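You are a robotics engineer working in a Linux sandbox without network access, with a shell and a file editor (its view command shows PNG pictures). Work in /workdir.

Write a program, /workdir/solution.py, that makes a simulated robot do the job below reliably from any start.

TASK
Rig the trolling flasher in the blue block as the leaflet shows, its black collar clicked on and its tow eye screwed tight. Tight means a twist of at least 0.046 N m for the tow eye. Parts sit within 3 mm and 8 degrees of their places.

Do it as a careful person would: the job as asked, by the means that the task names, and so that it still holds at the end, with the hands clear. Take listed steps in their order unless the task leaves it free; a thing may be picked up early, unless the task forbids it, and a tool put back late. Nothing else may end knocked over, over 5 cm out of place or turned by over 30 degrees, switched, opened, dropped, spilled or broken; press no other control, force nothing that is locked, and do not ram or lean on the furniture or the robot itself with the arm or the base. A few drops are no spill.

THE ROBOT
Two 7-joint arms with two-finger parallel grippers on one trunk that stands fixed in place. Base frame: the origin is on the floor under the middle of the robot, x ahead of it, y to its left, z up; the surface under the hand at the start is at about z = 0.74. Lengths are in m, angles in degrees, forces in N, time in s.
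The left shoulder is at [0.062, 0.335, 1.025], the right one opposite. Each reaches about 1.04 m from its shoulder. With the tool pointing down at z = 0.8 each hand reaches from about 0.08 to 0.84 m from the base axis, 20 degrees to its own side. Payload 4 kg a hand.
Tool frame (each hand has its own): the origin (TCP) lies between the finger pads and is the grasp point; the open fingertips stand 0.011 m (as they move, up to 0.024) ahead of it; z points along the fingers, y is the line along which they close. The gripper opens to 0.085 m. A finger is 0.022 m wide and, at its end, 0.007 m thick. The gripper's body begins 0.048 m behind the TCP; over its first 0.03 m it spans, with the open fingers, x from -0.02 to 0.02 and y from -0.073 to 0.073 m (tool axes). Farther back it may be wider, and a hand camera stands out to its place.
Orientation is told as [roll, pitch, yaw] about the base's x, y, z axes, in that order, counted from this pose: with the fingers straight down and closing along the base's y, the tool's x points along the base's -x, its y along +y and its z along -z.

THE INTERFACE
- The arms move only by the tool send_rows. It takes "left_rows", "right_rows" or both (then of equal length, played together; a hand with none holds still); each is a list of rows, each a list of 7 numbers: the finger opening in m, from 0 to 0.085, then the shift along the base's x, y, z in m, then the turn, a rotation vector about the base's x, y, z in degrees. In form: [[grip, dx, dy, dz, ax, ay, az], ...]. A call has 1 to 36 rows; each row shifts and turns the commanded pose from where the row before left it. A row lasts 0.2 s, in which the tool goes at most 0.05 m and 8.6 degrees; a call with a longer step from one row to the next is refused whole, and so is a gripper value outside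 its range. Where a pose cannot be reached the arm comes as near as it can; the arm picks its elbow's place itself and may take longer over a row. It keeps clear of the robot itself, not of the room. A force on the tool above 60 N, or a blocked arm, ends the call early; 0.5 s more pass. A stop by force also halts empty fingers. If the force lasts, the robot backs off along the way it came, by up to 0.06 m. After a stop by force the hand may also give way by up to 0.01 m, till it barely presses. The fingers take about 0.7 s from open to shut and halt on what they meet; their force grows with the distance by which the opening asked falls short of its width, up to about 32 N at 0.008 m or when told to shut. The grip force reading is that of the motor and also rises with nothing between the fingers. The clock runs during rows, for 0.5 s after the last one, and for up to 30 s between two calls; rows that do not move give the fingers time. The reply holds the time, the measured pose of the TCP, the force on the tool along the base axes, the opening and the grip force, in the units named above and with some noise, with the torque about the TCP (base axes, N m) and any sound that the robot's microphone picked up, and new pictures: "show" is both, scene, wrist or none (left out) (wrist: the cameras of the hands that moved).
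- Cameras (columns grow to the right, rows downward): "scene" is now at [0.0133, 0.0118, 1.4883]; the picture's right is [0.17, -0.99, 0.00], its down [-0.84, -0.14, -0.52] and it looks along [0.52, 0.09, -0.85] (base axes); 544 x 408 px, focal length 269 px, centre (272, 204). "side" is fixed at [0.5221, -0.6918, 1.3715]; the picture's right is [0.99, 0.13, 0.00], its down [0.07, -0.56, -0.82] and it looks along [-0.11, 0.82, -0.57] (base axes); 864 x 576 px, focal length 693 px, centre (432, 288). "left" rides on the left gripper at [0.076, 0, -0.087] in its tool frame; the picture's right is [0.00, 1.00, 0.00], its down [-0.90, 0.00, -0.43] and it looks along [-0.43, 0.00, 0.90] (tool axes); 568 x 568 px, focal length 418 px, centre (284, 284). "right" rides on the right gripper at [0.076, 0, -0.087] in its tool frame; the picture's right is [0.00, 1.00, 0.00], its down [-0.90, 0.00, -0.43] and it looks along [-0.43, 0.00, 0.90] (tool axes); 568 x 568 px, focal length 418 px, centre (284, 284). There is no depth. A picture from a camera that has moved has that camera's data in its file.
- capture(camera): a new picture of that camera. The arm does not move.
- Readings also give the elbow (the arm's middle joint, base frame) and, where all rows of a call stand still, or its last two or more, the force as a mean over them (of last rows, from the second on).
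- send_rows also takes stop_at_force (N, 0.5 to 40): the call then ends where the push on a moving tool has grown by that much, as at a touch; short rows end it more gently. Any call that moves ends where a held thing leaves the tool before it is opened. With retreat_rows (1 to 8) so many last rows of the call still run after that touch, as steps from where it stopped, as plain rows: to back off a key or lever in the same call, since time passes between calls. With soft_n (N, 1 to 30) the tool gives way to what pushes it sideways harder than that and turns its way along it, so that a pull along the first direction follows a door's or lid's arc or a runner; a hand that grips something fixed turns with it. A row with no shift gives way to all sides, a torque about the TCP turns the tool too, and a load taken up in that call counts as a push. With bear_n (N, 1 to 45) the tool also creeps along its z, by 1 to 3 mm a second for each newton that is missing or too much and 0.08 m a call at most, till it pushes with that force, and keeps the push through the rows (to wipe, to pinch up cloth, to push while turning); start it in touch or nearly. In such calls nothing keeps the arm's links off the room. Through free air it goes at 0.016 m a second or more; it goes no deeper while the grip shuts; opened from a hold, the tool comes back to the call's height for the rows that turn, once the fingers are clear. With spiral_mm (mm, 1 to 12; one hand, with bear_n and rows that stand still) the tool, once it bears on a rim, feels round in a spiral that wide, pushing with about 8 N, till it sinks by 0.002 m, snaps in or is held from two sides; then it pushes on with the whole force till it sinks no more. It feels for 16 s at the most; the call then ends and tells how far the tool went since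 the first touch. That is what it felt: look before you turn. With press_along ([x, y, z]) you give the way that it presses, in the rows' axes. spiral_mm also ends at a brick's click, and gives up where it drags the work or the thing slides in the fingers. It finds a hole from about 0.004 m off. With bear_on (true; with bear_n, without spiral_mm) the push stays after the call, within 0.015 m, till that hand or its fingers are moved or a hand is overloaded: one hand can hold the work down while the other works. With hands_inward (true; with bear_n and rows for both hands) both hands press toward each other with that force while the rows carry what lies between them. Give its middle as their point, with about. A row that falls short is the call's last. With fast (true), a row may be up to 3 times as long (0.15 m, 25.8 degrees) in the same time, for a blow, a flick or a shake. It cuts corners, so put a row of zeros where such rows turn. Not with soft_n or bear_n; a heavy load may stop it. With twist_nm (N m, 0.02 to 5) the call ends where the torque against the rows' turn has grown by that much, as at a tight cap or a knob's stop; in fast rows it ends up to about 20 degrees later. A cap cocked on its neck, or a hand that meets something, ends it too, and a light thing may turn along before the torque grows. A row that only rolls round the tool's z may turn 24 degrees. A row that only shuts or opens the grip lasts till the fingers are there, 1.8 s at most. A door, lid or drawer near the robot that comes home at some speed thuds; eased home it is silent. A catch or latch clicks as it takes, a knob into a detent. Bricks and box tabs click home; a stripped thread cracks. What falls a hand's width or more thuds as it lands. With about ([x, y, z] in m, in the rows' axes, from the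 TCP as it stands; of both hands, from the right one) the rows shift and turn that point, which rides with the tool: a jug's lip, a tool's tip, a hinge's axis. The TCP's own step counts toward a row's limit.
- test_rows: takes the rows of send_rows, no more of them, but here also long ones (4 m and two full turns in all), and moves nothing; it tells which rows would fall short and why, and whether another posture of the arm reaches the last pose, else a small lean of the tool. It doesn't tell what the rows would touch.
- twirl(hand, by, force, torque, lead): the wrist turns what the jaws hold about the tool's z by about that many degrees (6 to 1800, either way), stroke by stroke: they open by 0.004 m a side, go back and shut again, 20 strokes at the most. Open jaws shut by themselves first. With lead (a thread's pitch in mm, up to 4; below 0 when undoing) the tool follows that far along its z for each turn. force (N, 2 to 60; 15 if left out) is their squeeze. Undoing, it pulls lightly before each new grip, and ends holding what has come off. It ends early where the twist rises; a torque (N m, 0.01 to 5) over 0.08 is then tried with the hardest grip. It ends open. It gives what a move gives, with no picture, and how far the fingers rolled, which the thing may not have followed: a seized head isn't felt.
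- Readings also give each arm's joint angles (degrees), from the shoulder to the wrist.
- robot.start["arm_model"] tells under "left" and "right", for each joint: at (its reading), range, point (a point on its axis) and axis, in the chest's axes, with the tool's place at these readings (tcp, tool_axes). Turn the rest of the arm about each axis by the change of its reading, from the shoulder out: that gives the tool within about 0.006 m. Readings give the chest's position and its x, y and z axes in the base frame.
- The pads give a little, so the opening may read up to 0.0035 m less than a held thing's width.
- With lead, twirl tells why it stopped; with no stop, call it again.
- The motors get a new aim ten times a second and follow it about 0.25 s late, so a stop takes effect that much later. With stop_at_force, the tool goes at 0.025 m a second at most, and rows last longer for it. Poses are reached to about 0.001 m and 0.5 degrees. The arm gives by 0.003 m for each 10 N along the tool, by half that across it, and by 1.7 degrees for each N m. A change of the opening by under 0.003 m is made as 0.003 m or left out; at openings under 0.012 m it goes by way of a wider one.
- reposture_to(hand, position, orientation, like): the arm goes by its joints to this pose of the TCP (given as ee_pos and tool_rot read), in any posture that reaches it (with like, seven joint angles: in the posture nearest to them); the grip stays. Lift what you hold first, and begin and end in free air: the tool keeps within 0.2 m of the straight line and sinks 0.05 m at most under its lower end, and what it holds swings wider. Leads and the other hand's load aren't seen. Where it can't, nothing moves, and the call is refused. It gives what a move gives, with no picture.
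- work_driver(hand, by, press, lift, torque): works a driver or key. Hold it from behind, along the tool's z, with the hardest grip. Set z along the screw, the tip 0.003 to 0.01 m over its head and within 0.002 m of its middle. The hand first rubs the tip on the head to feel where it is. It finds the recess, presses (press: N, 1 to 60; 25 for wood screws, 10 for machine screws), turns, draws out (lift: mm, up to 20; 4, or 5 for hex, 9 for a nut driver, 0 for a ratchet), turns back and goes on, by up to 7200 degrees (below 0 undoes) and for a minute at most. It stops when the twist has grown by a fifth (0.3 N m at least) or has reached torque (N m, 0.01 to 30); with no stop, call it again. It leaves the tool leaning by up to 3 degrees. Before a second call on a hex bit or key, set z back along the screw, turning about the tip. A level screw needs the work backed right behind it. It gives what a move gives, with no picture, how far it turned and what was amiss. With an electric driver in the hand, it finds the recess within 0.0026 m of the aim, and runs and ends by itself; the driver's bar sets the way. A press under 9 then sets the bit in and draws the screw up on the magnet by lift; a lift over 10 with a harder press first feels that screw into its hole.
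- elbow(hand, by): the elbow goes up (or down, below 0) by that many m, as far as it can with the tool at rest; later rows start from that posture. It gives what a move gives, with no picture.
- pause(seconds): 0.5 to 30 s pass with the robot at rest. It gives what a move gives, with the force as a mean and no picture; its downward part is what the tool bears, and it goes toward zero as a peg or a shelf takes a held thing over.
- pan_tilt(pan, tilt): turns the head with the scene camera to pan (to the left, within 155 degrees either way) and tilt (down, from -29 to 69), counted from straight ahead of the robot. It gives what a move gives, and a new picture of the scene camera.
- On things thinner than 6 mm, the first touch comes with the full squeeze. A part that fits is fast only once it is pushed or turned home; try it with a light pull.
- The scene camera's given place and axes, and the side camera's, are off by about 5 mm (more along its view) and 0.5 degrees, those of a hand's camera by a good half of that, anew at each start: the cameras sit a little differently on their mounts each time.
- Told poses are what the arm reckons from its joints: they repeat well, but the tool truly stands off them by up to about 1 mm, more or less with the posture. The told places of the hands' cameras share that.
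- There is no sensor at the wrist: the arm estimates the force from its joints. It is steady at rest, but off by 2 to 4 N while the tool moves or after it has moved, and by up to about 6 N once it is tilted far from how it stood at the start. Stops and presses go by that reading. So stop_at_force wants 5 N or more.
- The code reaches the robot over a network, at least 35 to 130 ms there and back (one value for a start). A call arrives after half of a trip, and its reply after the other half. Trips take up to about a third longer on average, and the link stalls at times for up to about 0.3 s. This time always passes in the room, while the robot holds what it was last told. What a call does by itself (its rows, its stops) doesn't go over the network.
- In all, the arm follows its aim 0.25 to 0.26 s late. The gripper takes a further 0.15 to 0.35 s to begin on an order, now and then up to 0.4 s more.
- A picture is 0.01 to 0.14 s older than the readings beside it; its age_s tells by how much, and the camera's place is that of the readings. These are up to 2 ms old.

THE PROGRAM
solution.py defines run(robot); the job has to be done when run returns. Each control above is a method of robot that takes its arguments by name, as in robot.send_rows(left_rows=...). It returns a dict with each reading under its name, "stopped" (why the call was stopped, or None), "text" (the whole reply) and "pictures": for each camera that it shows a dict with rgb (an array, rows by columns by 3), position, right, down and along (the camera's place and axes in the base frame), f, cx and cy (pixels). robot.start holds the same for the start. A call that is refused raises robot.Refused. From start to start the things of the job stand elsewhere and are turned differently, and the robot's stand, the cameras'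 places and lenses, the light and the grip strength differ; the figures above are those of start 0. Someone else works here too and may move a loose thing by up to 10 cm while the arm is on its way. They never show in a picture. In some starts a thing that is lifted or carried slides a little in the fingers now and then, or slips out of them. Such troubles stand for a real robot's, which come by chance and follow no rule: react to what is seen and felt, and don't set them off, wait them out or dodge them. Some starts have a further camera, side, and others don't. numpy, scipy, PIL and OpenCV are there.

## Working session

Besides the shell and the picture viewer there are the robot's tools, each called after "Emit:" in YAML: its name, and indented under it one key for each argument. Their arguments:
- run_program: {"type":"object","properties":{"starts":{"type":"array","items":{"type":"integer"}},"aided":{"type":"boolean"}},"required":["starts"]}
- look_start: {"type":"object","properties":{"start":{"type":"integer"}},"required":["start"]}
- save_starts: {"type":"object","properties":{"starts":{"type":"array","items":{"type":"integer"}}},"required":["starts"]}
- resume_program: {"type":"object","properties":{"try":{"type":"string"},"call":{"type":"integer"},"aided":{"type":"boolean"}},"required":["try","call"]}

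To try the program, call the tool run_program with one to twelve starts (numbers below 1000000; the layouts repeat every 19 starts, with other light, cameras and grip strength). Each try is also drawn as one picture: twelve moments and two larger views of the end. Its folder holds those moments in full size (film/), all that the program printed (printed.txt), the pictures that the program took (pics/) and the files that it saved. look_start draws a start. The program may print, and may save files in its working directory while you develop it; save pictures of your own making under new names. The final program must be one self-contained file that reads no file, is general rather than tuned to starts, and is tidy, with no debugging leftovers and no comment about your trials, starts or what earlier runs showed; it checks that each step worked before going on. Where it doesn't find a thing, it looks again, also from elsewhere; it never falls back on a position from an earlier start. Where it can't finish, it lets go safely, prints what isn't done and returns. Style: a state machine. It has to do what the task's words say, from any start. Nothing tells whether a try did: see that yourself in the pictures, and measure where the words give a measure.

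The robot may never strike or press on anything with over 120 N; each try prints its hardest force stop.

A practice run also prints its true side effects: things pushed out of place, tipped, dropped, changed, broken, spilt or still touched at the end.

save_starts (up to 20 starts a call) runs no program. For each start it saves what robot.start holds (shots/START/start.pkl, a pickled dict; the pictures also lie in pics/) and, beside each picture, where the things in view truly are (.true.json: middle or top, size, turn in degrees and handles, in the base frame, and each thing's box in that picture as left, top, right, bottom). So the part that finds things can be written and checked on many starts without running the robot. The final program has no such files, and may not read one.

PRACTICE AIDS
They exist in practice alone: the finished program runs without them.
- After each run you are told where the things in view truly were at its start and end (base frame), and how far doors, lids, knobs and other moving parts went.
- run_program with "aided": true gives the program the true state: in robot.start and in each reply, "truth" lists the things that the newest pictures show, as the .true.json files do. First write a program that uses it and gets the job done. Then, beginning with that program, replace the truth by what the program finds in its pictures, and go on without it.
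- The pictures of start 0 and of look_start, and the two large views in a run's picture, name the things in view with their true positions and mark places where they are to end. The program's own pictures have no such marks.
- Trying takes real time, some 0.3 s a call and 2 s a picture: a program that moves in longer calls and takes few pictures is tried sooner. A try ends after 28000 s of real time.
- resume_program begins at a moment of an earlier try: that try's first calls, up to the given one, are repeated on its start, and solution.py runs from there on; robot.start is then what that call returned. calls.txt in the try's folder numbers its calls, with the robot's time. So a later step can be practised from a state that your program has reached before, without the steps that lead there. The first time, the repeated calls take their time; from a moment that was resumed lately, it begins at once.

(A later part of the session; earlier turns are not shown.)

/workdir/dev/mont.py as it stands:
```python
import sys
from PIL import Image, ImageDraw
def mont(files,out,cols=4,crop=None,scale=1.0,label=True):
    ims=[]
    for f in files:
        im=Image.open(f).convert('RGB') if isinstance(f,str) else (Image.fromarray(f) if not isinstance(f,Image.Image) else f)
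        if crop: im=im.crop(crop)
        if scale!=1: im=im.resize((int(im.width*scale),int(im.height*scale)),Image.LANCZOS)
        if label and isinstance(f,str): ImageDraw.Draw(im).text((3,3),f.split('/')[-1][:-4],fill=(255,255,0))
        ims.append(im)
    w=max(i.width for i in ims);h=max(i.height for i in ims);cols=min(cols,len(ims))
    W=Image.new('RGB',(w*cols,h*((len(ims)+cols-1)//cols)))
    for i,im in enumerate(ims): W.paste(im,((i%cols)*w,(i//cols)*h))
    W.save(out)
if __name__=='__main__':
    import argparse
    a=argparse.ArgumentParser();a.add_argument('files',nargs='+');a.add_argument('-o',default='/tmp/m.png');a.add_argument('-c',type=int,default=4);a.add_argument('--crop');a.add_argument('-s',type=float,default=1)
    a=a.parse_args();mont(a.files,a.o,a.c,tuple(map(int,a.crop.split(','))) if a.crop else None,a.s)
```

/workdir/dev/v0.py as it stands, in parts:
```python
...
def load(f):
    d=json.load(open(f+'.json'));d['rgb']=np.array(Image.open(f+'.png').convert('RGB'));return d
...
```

```bash
cd /workdir && cat dev/e5.py; ls runs runs/006_start0 runs/002_start0/pics | head -120; python3 -c "
import json
print(json.dumps(json.load(open('shots/0/pics/000_side.true.json')))[:3000])"; nproc; free -g
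```

```text
def run(robot):
    L=Arm(robot,'left');R=Arm(robot,'right')
    L.move(Pose([0.4,0.45,1.08],L.pose.R))
    a=R
    p=Pose([0.53,0.074,1.03],hand(40,50));q=a.chain.solve(p);a.reposture(p,q)
    cmd=[p]
    def lg(tag):
        print(tag,'t',a.reply['t'],np.round((a.pose.p-cmd[0].p)*1000,1),np.round(np.degrees(rotvec(a.pose.R@cmd[0].R.T)),2),a.force)
    def rel(d,n,rest=0,tag='',**k):
        d=np.array(d)*MM;a.send([[a.grip,*(d/n),0,0,0]]*n+a.still(rest),**k);cmd[0]=cmd[0].shifted(d);lg(tag)
    lg('repo')
    for i in range(4): rel([0,0,0],1,tag='hold')
    rel([0,0,-20],2,tag='fast down')
    for i in range(4): rel([0,0,0],1,tag='hold')
    for i in range(6): rel([0,0,-3],3,tag='slow down')
    for i in range(3): rel([0,0,0],1,tag='hold')
    for d in ([.5,0,0],[.5,0,0],[.5,0,0],[-.5,0,0],[-.5,0,0],[0,.5,0],[0,.5,0],[0,-.5,0],[0,-.5,0]): rel(d,1,tag=str(d))
    for i in range(4): rel([0,0,-3],3,tag='slow down')
    rel([0,0,20],2,tag='up')
    for i in range(4): rel([0,0,-5],1,tag='5 down')
    rel([0,0,20],2,tag='up')
    for i in range(3): rel([0,0,-6],6,tag='saf down',stop_at_force=6)
    rel([30,0,20],2,tag='up')
    for i in range(3): rel([0,0,-6],12,tag='v slow down')
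    rel([0,0,0],10,tag='hold');rel([0,0,0],10,tag='hold')
runs:
002_start0
003_start0
004_start0
005_start0
006_start0
007_start0

runs/002_start0/pics:
000_left.json
000_left.png
000_right.json
000_right.png
000_scene.json
000_scene.png
000_side.json
000_side.png
004_left.json
004_left.png
006_left.json
006_left.png
008_left.json
008_left.png
010_left.json
010_left.png
013_left.json
013_left.png
015_left.json
015_left.png
018_left.json
018_left.png
020_left.json
020_left.png
022_left.json
022_left.png
025_left.json
025_left.png
027_left.json
027_left.png
029_left.json
029_left.png

runs/006_start0:
calls.txt
film
film.png
pics
printed.txt
s_bead.pkl
s_bead.png
s_bush.pkl
s_bush.png
s_carrier.pkl
s_carrier.png
s_collar.pkl
s_collar.png
s_cone.pkl
s_cone.png
s_eye.pkl
s_eye.png
s_hood.pkl
s_hood.png
s_keel.pkl
s_keel.png
s_leaf.pkl
s_leaf.png
s_tip.pkl
s_tip.png
s_tube.pkl
s_tube.png
solution.py
t_bead.pkl
t_bead.png
t_carrier.pkl
t_carrier.png
t_cone.pkl
t_cone.png
t_eye.pkl
t_eye.png
t_hood.pkl
t_hood.png
t_keel.pkl
t_keel.png
t_leaf.pkl
t_leaf.png
t_tip.pkl
t_tip.png
t_tube.pkl
t_tube.png
{"time_s": 0.0, "things": [{"name": "keel weight", "centre": [0.462, 0.298, 0.766], "size": [0.018, 0.017, 0.016], "yaw": -41.0, "tilt": 0, "foot_top_z": [0.758, 0.774], "box": [467, 242, 478, 254]}, {"name": "green rig bead", "centre": [0.575, 0.446, 0.746], "size": [0.013, 0.013, 0.01], "yaw": -15.0, "tilt": 90, "foot_top_z": [0.737, 0.755]}, {"name": "star bush", "centre": [0.433, 0.359, 0.767], "size": [0.026, 0.026, 0.018], "yaw": -77.0, "tilt": 0, "foot_top_z": [0.758, 0.776], "box": [451, 222, 466, 236]}, {"name": "disc star", "centre": [0.54, 0.35, 0.779], "size": [0.089, 0.089, 0.001], "yaw": -90.0, "tilt": 0, "foot_top_z": [0.778, 0.779], "box": [493, 215, 547, 244]}, {"name":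 "red rig bead", "centre": [0.397, 0.446, 0.746], "size": [0.013, 0.013, 0.01], "yaw": -178.0, "tilt": 90, "foot_top_z": [0.737, 0.755]}, {"name": "leaf carrier", "centre": [0.536, 0.213, 0.775], "size": [0.071, 0.071, 0.034], "yaw": -64.0, "tilt": 0, "foot_top_z": [0.758, 0.792], "box": [493, 260, 538, 296]}, {"name": "core tube", "centre": [0.575, -0.065, 0.783], "size": [0.011, 0.011, 0.051], "yaw": -90.0, "tilt": 0, "foot_top_z": [0.758, 0.809], "box": [538, 378, 549, 410]}, {"name": "rotor leaf", "centre": [0.561, -0.125, 0.804], "size": [0.031, 0.001, 0.08], "yaw": 0.0, "tilt": 1, "foot_top_z": [0.764, 0.844], "box": [516, 392, 546, 434]}, {"name": "rotor leaf", "centre": [0.561, -0.17, 0.804], "size": [0.031, 0.001, 0.08], "yaw": 0.0, "tilt": 1, "foot_top_z": [0.764, 0.844], "box": [515, 422, 546, 464]}, {"name": "rotor leaf", "centre": [0.561, -0.215, 0.804], "size": [0.031, 0.001, 0.08], "yaw": 0.0, "tilt": 1, "foot_top_z": [0.764, 0.844], "box": [514, 455, 546, 498]}, {"name": "rotor leaf", "centre": [0.561, -0.26, 0.804], "size": [0.031, 0.001, 0.08], "yaw": 0.0, "tilt": 1, "foot_top_z": [0.764, 0.844], "box": [512, 491, 547, 537]}, {"name": "leaf hood", "centre": [0.34, 0.059, 0.767], "size": [0.062, 0.062, 0.019], "yaw": -125.0, "tilt": 0, "foot_top_z": [0.758, 0.777], "box": [350, 317, 395, 349]}, {"name": "red rig bead", "centre": [0.416, -0.028, 0.763], "size": [0.013, 0.013, 0.01], "yaw": 78.0, "tilt": 0, "foot_top_z": [0.758, 0.768], "box": [412, 372, 422, 383]}, {"name": "nose cone", "centre": [0.39, -0.16, 0.766], "size": [0.02, 0.019, 0.015], "yaw": -90.0, "tilt": 0, "foot_top_z": [0.758, 0.773], "box": [369, 443, 387, 462]}, {"name": "green rig bead", "centre": [0.619, -0.07, 0.763], "size": [0.013, 0.013, 0.01], "yaw": 88.0, "tilt": 0, "foot_top_z":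 [0.758, 0.768], "box": [572, 409, 583, 421]}, {"name": "flasher shaft", "centre": [0.45, 0.074, 0.772], "size": [0.012, 0.01, 0.223], "yaw": 0.0, "tilt": 90, "foot_top_z": [0.765, 0.779], "box": [441, 279, 461, 380]}]}
2
               total        used        free      shared  buff/cache   available
Mem:               3           0           3           0           0           3
Swap:              0           0           0
```

View /workdir/start0/pics/000_side.png

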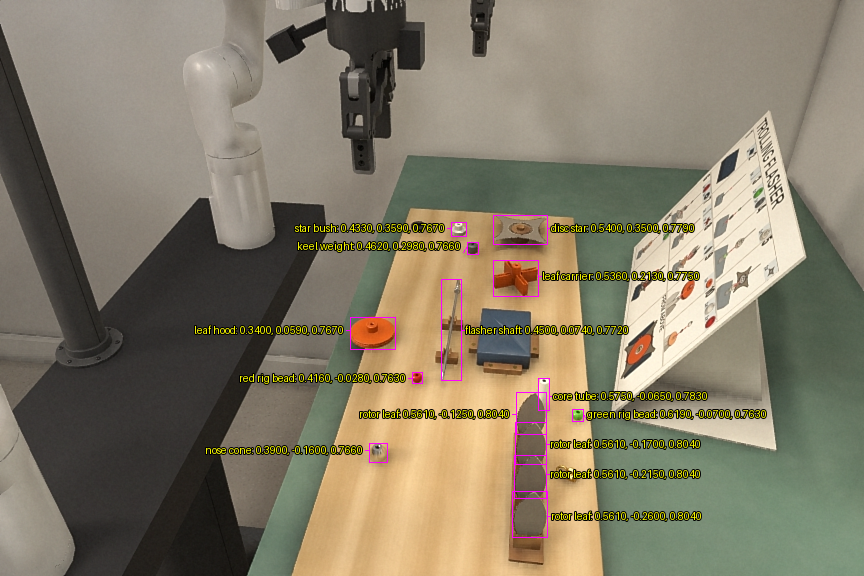

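```bash
cd /workdir && python3 -c "
from PIL import Image
import glob,sys
sys.path.insert(0,'dev')
from mont import mont
fs=sorted(glob.glob('runs/002_start0/pics/0*_left.png'))[1:]
mont([Image.open(f).rotate(180) for f in fs],'/tmp/m.png',4,scale=0.8)
"
```

```text
(no output)
```

View /tmp/m.png

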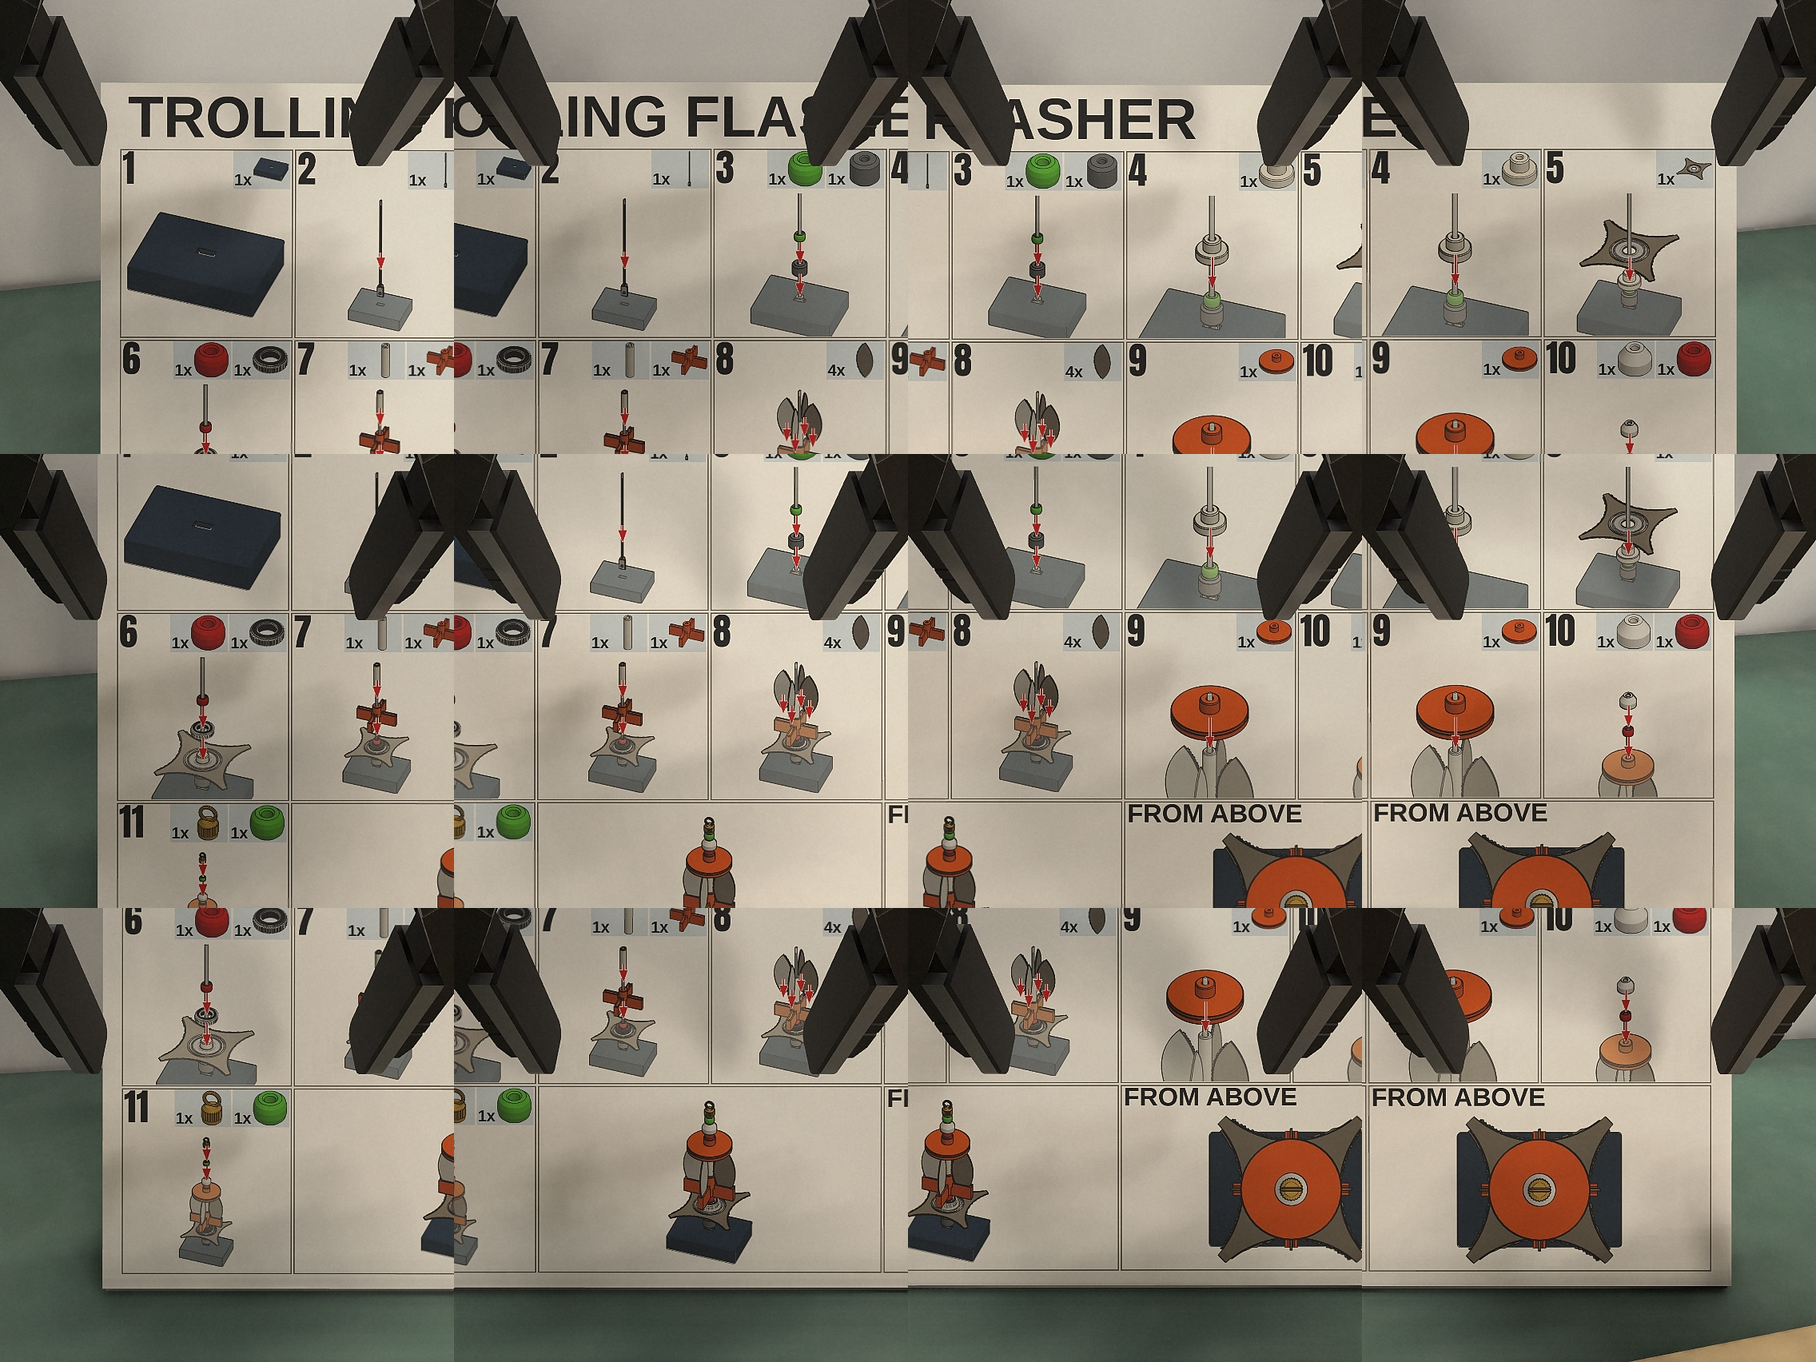

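```bash
cd /workdir && python3 -c "
from PIL import Image
import glob,sys
sys.path.insert(0,'dev')
from mont import mont
fs=sorted(glob.glob('runs/002_start0/pics/0*_left.png'))[1:]
I=[Image.open(f).rotate(180) for f in fs]
def c(i,b,s=4): 
    im=I[i].crop(b); return im.resize((im.width*s,im.height*s),Image.LANCZOS)
mont([c(6,(90,240,230,420)),c(6,(310,260,450,440)),c(9,(250,230,390,410)),c(10,(400,250,560,430))],'/tmp/m.png',4)
"
```

```text
(no output)
```

View /tmp/m.png

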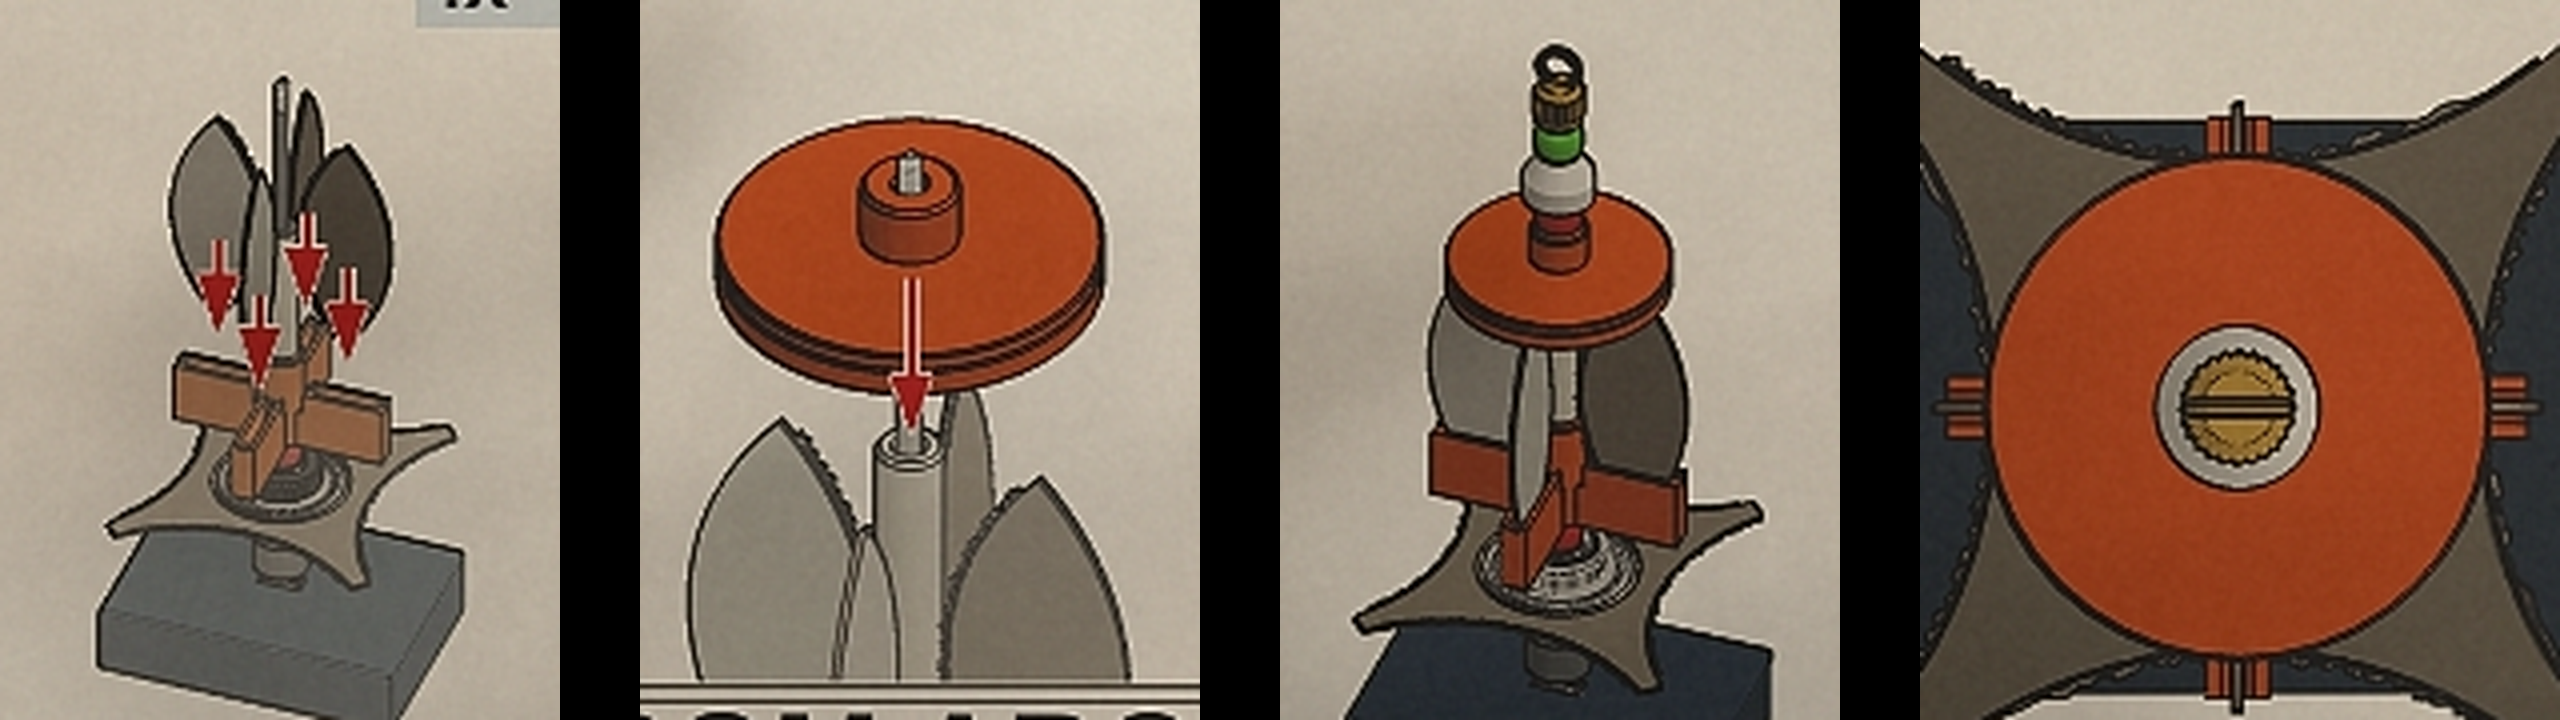

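View /workdir/runs/006_start0/t_leaf.png

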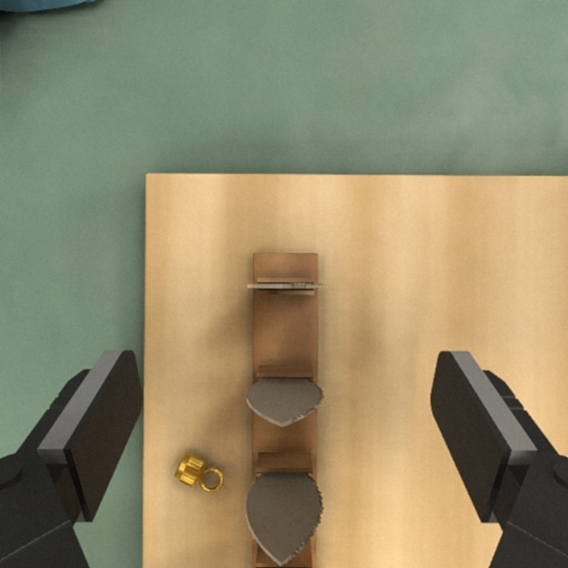

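```bash
cd /workdir
python3 -c "
import pickle
s=pickle.load(open('shots/0/start.pkl','rb'))
print(s.keys());print(s['arm_model']['right']['range'],s['arm_model']['left']['range']);print(s['text'][-600:])
"; grep -n -i -B1 -A3 "short" runs/00[3-6]_start0/printed.txt | head -40; cat runs/006_start0/calls.txt | head -12; sed -n 1,25p runs/006_start0/printed.txt | cut -c1-220; cat dev/e4.py
```

```text
dict_keys(['stopped', 'text', 't', 'left_ee_pos', 'left_tool_rot', 'left_force', 'left_moment', 'left_opening', 'left_finger_force', 'left_joint angles', 'left_elbow', 'right_ee_pos', 'right_tool_rot', 'right_force', 'right_moment', 'right_opening', 'right_finger_force', 'right_joint angles', 'right_elbow', 'chest position', 'chest axes', 'head pan, tilt', 'pictures', 'arm_model'])
[[-175.0, 175.0], [-126.0, 126.0], [-175.0, 175.0], [2.0, 145.0], [-175.0, 175.0], [-117.0, 117.0], [-175.0, 175.0]] [[-175.0, 175.0], [-126.0, 126.0], [-175.0, 175.0], [2.0, 145.0], [-175.0, 175.0], [-117.0, 117.0], [-175.0, 175.0]]
 [0.2, 0.1, 0.0]
left_moment: [-0.02, 0.02, 0.0]
left_opening: 0.0852
left_finger_force: 0.1
left_joint angles: [26.1, 20.0, 60.0, 88.0, -17.4, 82.1, -145.1]
left_elbow: [0.198, 0.272, 1.4179]
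right_ee_pos: [0.3751, -0.0289, 1.0825]
right_tool_rot: [0.0, 0.0, 0.0]
right_force: [0.0, 0.0, 0.0]
right_moment: [0.02, 0.0, 0.01]
right_opening: 0.0852
right_finger_force: 0.0
right_joint angles: [43.7, 17.0, 0.3, 79.4, -0.1, 83.6, 136.6]
right_elbow: [0.1531, -0.2491, 1.427]
chest position: [0.0, -0.0, 1.0247]
chest axes: [[1.0, 0.0, 0.0], [0.0, 1.0, 0.0], [0.0, 0.0, 1.0]]
head pan, tilt: [9.7, 58.4]
runs/004_start0/printed.txt-21-head pan, tilt: [9.7, 58.4]
runs/004_start0/printed.txt:22:{'stopped': None, 'text': 'left hand would fall short: row 1 (row 1: joint 6, 7 at its end (1 is at the shoulder); short by 0.2 m and 76.0 degrees; another posture of the arm reaches the last pose)', 'left hand would fall short': 'row 1 (row 1: joint 6, 7 at its end (1 is at the shoulder); short by 0.2 m and 76.0 degrees; another posture of the arm reaches the last pose)', 'pictures': {}}
runs/004_start0/printed.txt-23-Traceback (most recent call last):
runs/004_start0/printed.txt-24-  File "<frozen runpy>", line 203, in _run_module_as_main
runs/004_start0/printed.txt-25-  File "<frozen runpy>", line 88, in _run_code
1 2.6 s send_rows
2 3.4 s send_rows
3 12.7 s reposture_to
4 14.2 s send_rows
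5 15.0 s send_rows
6 16.3 s send_rows
7 17.4 s send_rows
8 18.6 s send_rows
9 19.8 s send_rows
10 21.0 s send_rows
11 22.2 s send_rows
12 23.4 s send_rows
[ 0.0745  0.0005 -0.0809] 0.990909090909091
[ 0.0754 -0.0007 -0.0869] 0.9636363636363636
[11.0585 29.7068 -0.2135 96.6845 16.1648 85.3511 22.7899]
repo l t 12.7 [0.3764, 0.3531, 0.9501] [-40.  -34.9] F [-0.4, -0.1, 0.4] o 0.0852 0.0 q [12, 30, 1, 97, 16, 85, 24] [0.02 0.   0.1 ]  
mv l t 14.2 [0.3764, 0.353, 0.7906] [-39.9 -35.2] F [-0.7, 0.7, -0.3] o 0.0852 0.1 q [12, 46, 2, 104, 17, 63, 16] [ 0.02 -0.1  -0.07]  left joints allow a turn about the tool's z of: [210.0, -280.0]
collar l t 15.0 [0.3762, 0.353, 0.7904] [-39.9 -35.1] F [-0.7, 0.7, -0.5] o 0.0852 0.0 q [12, 46, 2, 104, 17, 63, 16] [-0.18 -0.1  -0.27]  left joints allow a turn about the tool's z of: [210.0, -280.0]
corr l t 16.3 [0.3762, 0.353, 0.7905] [-39.9 -35.1] F [-0.8, 0.8, -0.4] o 0.0852 0.0 q [12, 46, 2, 104, 17, 63, 16] [-0.18 -0.1  -0.17]  left joints allow a turn about the tool's z of: [210.0, -280.0]
corr l t 17.4 [0.3762, 0.3531, 0.7906] [-39.9 -34.8] F [0.0, 0.0, -0.3] o 0.0852 0.1 q [12, 46, 1, 104, 17, 62, 17] [-0.18  0.   -0.07]  left joints allow a turn about the tool's z of: [210.0, -280.0]
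corr l t 18.6 [0.3773, 0.3533, 0.7905] [-40.4 -34.8] F [-0.1, -0.1, 0.2] o 0.0852 0.1 q [12, 46, 1, 104, 17, 62, 17] [ 0.92  0.2  -0.17]  left joints allow a turn about the tool's z of: [210.0, -280.0]
small l t 19.8 [0.3761, 0.3529, 0.7917] [-39.9 -35.2] F [0.5, -0.6, 0.3] o 0.0852 0.1 q [12, 46, 2, 104, 17, 63, 17] [-0.78 -0.2   1.03]  left joints allow a turn about the tool's z of: [210.0, -280.0]
small l t 21.0 [0.3772, 0.3542, 0.7903] [-39.9 -35.2] F [0.0, -0.5, 0.2] o 0.0852 0.0 q [12, 46, 2, 104, 17, 63, 17] [ 0.32  0.6  -0.37]  left joints allow a turn about the tool's z of: [210.0, -280.0]
small l t 22.2 [0.3775, 0.3531, 0.7915] [-39.9 -34.8] F [0.1, -0.6, -0.6] o 0.0852 0.0 q [12, 46, 1, 104, 17, 63, 17] [ 0.62 -0.5   0.33]  left joints allow a turn about the tool's z of: [210.0, -280.0]
small l t 23.4 [0.3761, 0.3539, 0.7911] [-39.9 -34.8] F [0.3, -0.7, -0.5] o 0.0852 0.1 q [12, 46, 1, 104, 17, 62, 17] [-0.58  0.5  -0.07]  left joints allow a turn about the tool's z of: [210.0, -280.0]
[ 7.1163 39.8068 -0.0817 77.5111 12.9587 95.3789 20.2124]
repo l t 26.5 [0.4502, 0.3488, 0.9498] [-29.9 -35.1] F [-1.3, -0.9, 0.5] o 0.0852 0.1 q [7, 40, 0, 77, 13, 96, 20] [-0.19 -0.16 -0.2 ]  
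mv l t 27.9 [0.4499, 0.3489, 0.7961] [-30.  -35.3] F [-0.7, -0.2, 1.0] o 0.0852 0.0 q [7, 53, 0, 84, 13, 76, 16] [-0.49 -0.06  0.43]  left joints allow a turn about the tool's z of: [200.0, -260.0]
bush l t 28.7 [0.4501, 0.3492, 0.7962] [-30. -35.] F [-0.7, -0.2, 1.6] o 0.0852 0.1 q [7, 53, 0, 84, 13, 76, 16] [-0.29  0.24  0.53]  left joints allow a turn about the tool's z of: [200.0, -260.0]
[18.9729 41.223  -0.0025 74.7102 17.2625 94.7995 27.7044]
repo l t 31.5 [0.4752, 0.2823, 0.9502] [-50.1 -35. ] F [-0.8, 0.1, -0.1] o 0.0852 0.2 q [19, 41, 0, 75, 17, 95, 28] [ 0.3  -0.32  0.2 ]  
mv l t 33.1 [0.4746, 0.2834, 0.7943] [-49.8 -34.9] F [-1.1, -0.3, 0.1] o 0.0852 0.0 q [19, 54, 0, 82, 18, 76, 22] [-0.3   0.78 -0.37]  left joints allow a turn about the tool's z of: [190.0, -260.0]
keel l t 33.9 [0.4747, 0.2834, 0.7948] [-49.8 -34.8] F [-1.4, -0.6, 0.2] o 0.0852 0.0 q [19, 54, 0, 82, 18, 76, 22] [-0.2   0.78  0.13]  left joints allow a turn about the tool's z of: [190.0, -260.0]
keel l t 38.0 [0.4415, 0.3222, 0.7903] [-50.   25.7] F [-0.1, -1.4, 1.0] o 0.0852 0.0 q [-45, 41, -37, 131, -5, 4, 72] [-0.06 -0.94 -0.64]  left joints allow a turn about the tool's z of: [190.0, -320.0]
unreach star
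[  2.318   55.3062  -0.6265  45.8453 -16.5089 109.5533 -30.0931]
repo l t 45.4 [0.5542, 0.2212, 0.9501] [ 25.8 -34.8] F [0.1, -0.2, 1.4] o 0.0852 0.0 q [2, 55, -1, 46, -16, 109, -30] [ 0.16 -0.6   0.1 ]  
def aim(arm,target,az,tilt,local):
    R=hand(az,tilt);return Pose(np.array(target)-R@np.array(local),R)
def run(robot):
    L=Arm(robot,'left');R=Arm(robot,'right')
    for a in (L,R):
        a.mount,q=find_mount(robot.start['pictures'][a.name]);print(a.mount.p,q)
    def hop(a,pose):
        hi=Pose(at_height(pose.p,0.95),pose.R)
        a.move(Pose(at_height(a.pose.p,max(0.95,a.pose.p[2])),a.pose.R))
        q=a.chain.solve(hi);print(q)
        a.reposture(hi,q);log(a,'repo',hi)
        a.move(pose);log(a,'mv',pose)
    R.move(Pose([0.4,-0.3,1.08],R.pose.R))
    for a,n,t,az in [(L,'collar',[0.361,0.366,0.762],-40),(L,'bush',[0.433,0.359,0.767],-30),(L,'keel',[0.462,0.298,0.766],-50),(L,'star',[0.54,0.35,0.779],-30),(L,'carrier',[0.536,0.213,0.775],26),(L,'eye',[0.45,0.165,0.772],0),(L,'block',[0.53,0.074,0.785],0),
                   (R,'hood',[0.34,0.059,0.767],-90),(R,'bead',[0.416,-0.028,0.763],-90),(R,'tip',[0.45,-0.035,0.772],-150),(R,'cone',[0.39,-0.16,0.766],-90),(R,'leaf',[0.561,-0.26,0.80],-90),(R,'toweye',[0.603,-0.163,0.764],-25),(R,'tube',[0.575,-0.065,0.783],-45)]:
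        if n=='hood': L.move(Pose([0.45,0.35,1.05],L.pose.R))
        t=np.array(t)
        if n=='star': t=t+[0,0,0.0]
        p=aim(a,t+[0,0,0.012 if n in('star','carrier','leaf','block','toweye','tube') else 0.0],az,-35,[0.0,0,0.035 if n not in('star','leaf','block','toweye','tube') else 0.06])
        if a.chain.solve(p) is None or a.chain.solve(Pose(at_height(p.p,0.95),p.R)) is None: print('unreach',n);continue
        hop(a,p);keep(a.look(),'s_'+n);log(a,n,p)
        if n=='collar':
            for i in range(3): a.move(p,rest=2);log(a,'corr',p)
            for d in ([.0005,0,0],[0,.0005,0],[0,0,.0005],[-.0002,-.0002,0]):
                p=p.shifted(d);a.move(p,rest=2);log(a,'small',p)
        c=Pose(t+[0,0,0.13],hand(az,25.5));c=Pose(c.p-c.R@a.mount.p,c.R)
        if n=='leaf' or n=='toweye' or n=='tube': c=c.shifted([0,0,0.05])
        if a.chain.solve(c) is not None:
            a.move(a.pose.shifted([0,0,0.04]),c.shifted([0,0,0.04]));keep(a.look(c),'t_'+n);log(a,n,c)
```

```bash
cd /workdir && python3 dev/mont.py runs/006_start0/s_{tip,tube,leaf,cone,collar,eye}.png runs/006_start0/t_{tip,tube}.png -c 4 -s 0.85
```

```text
(no output)
```

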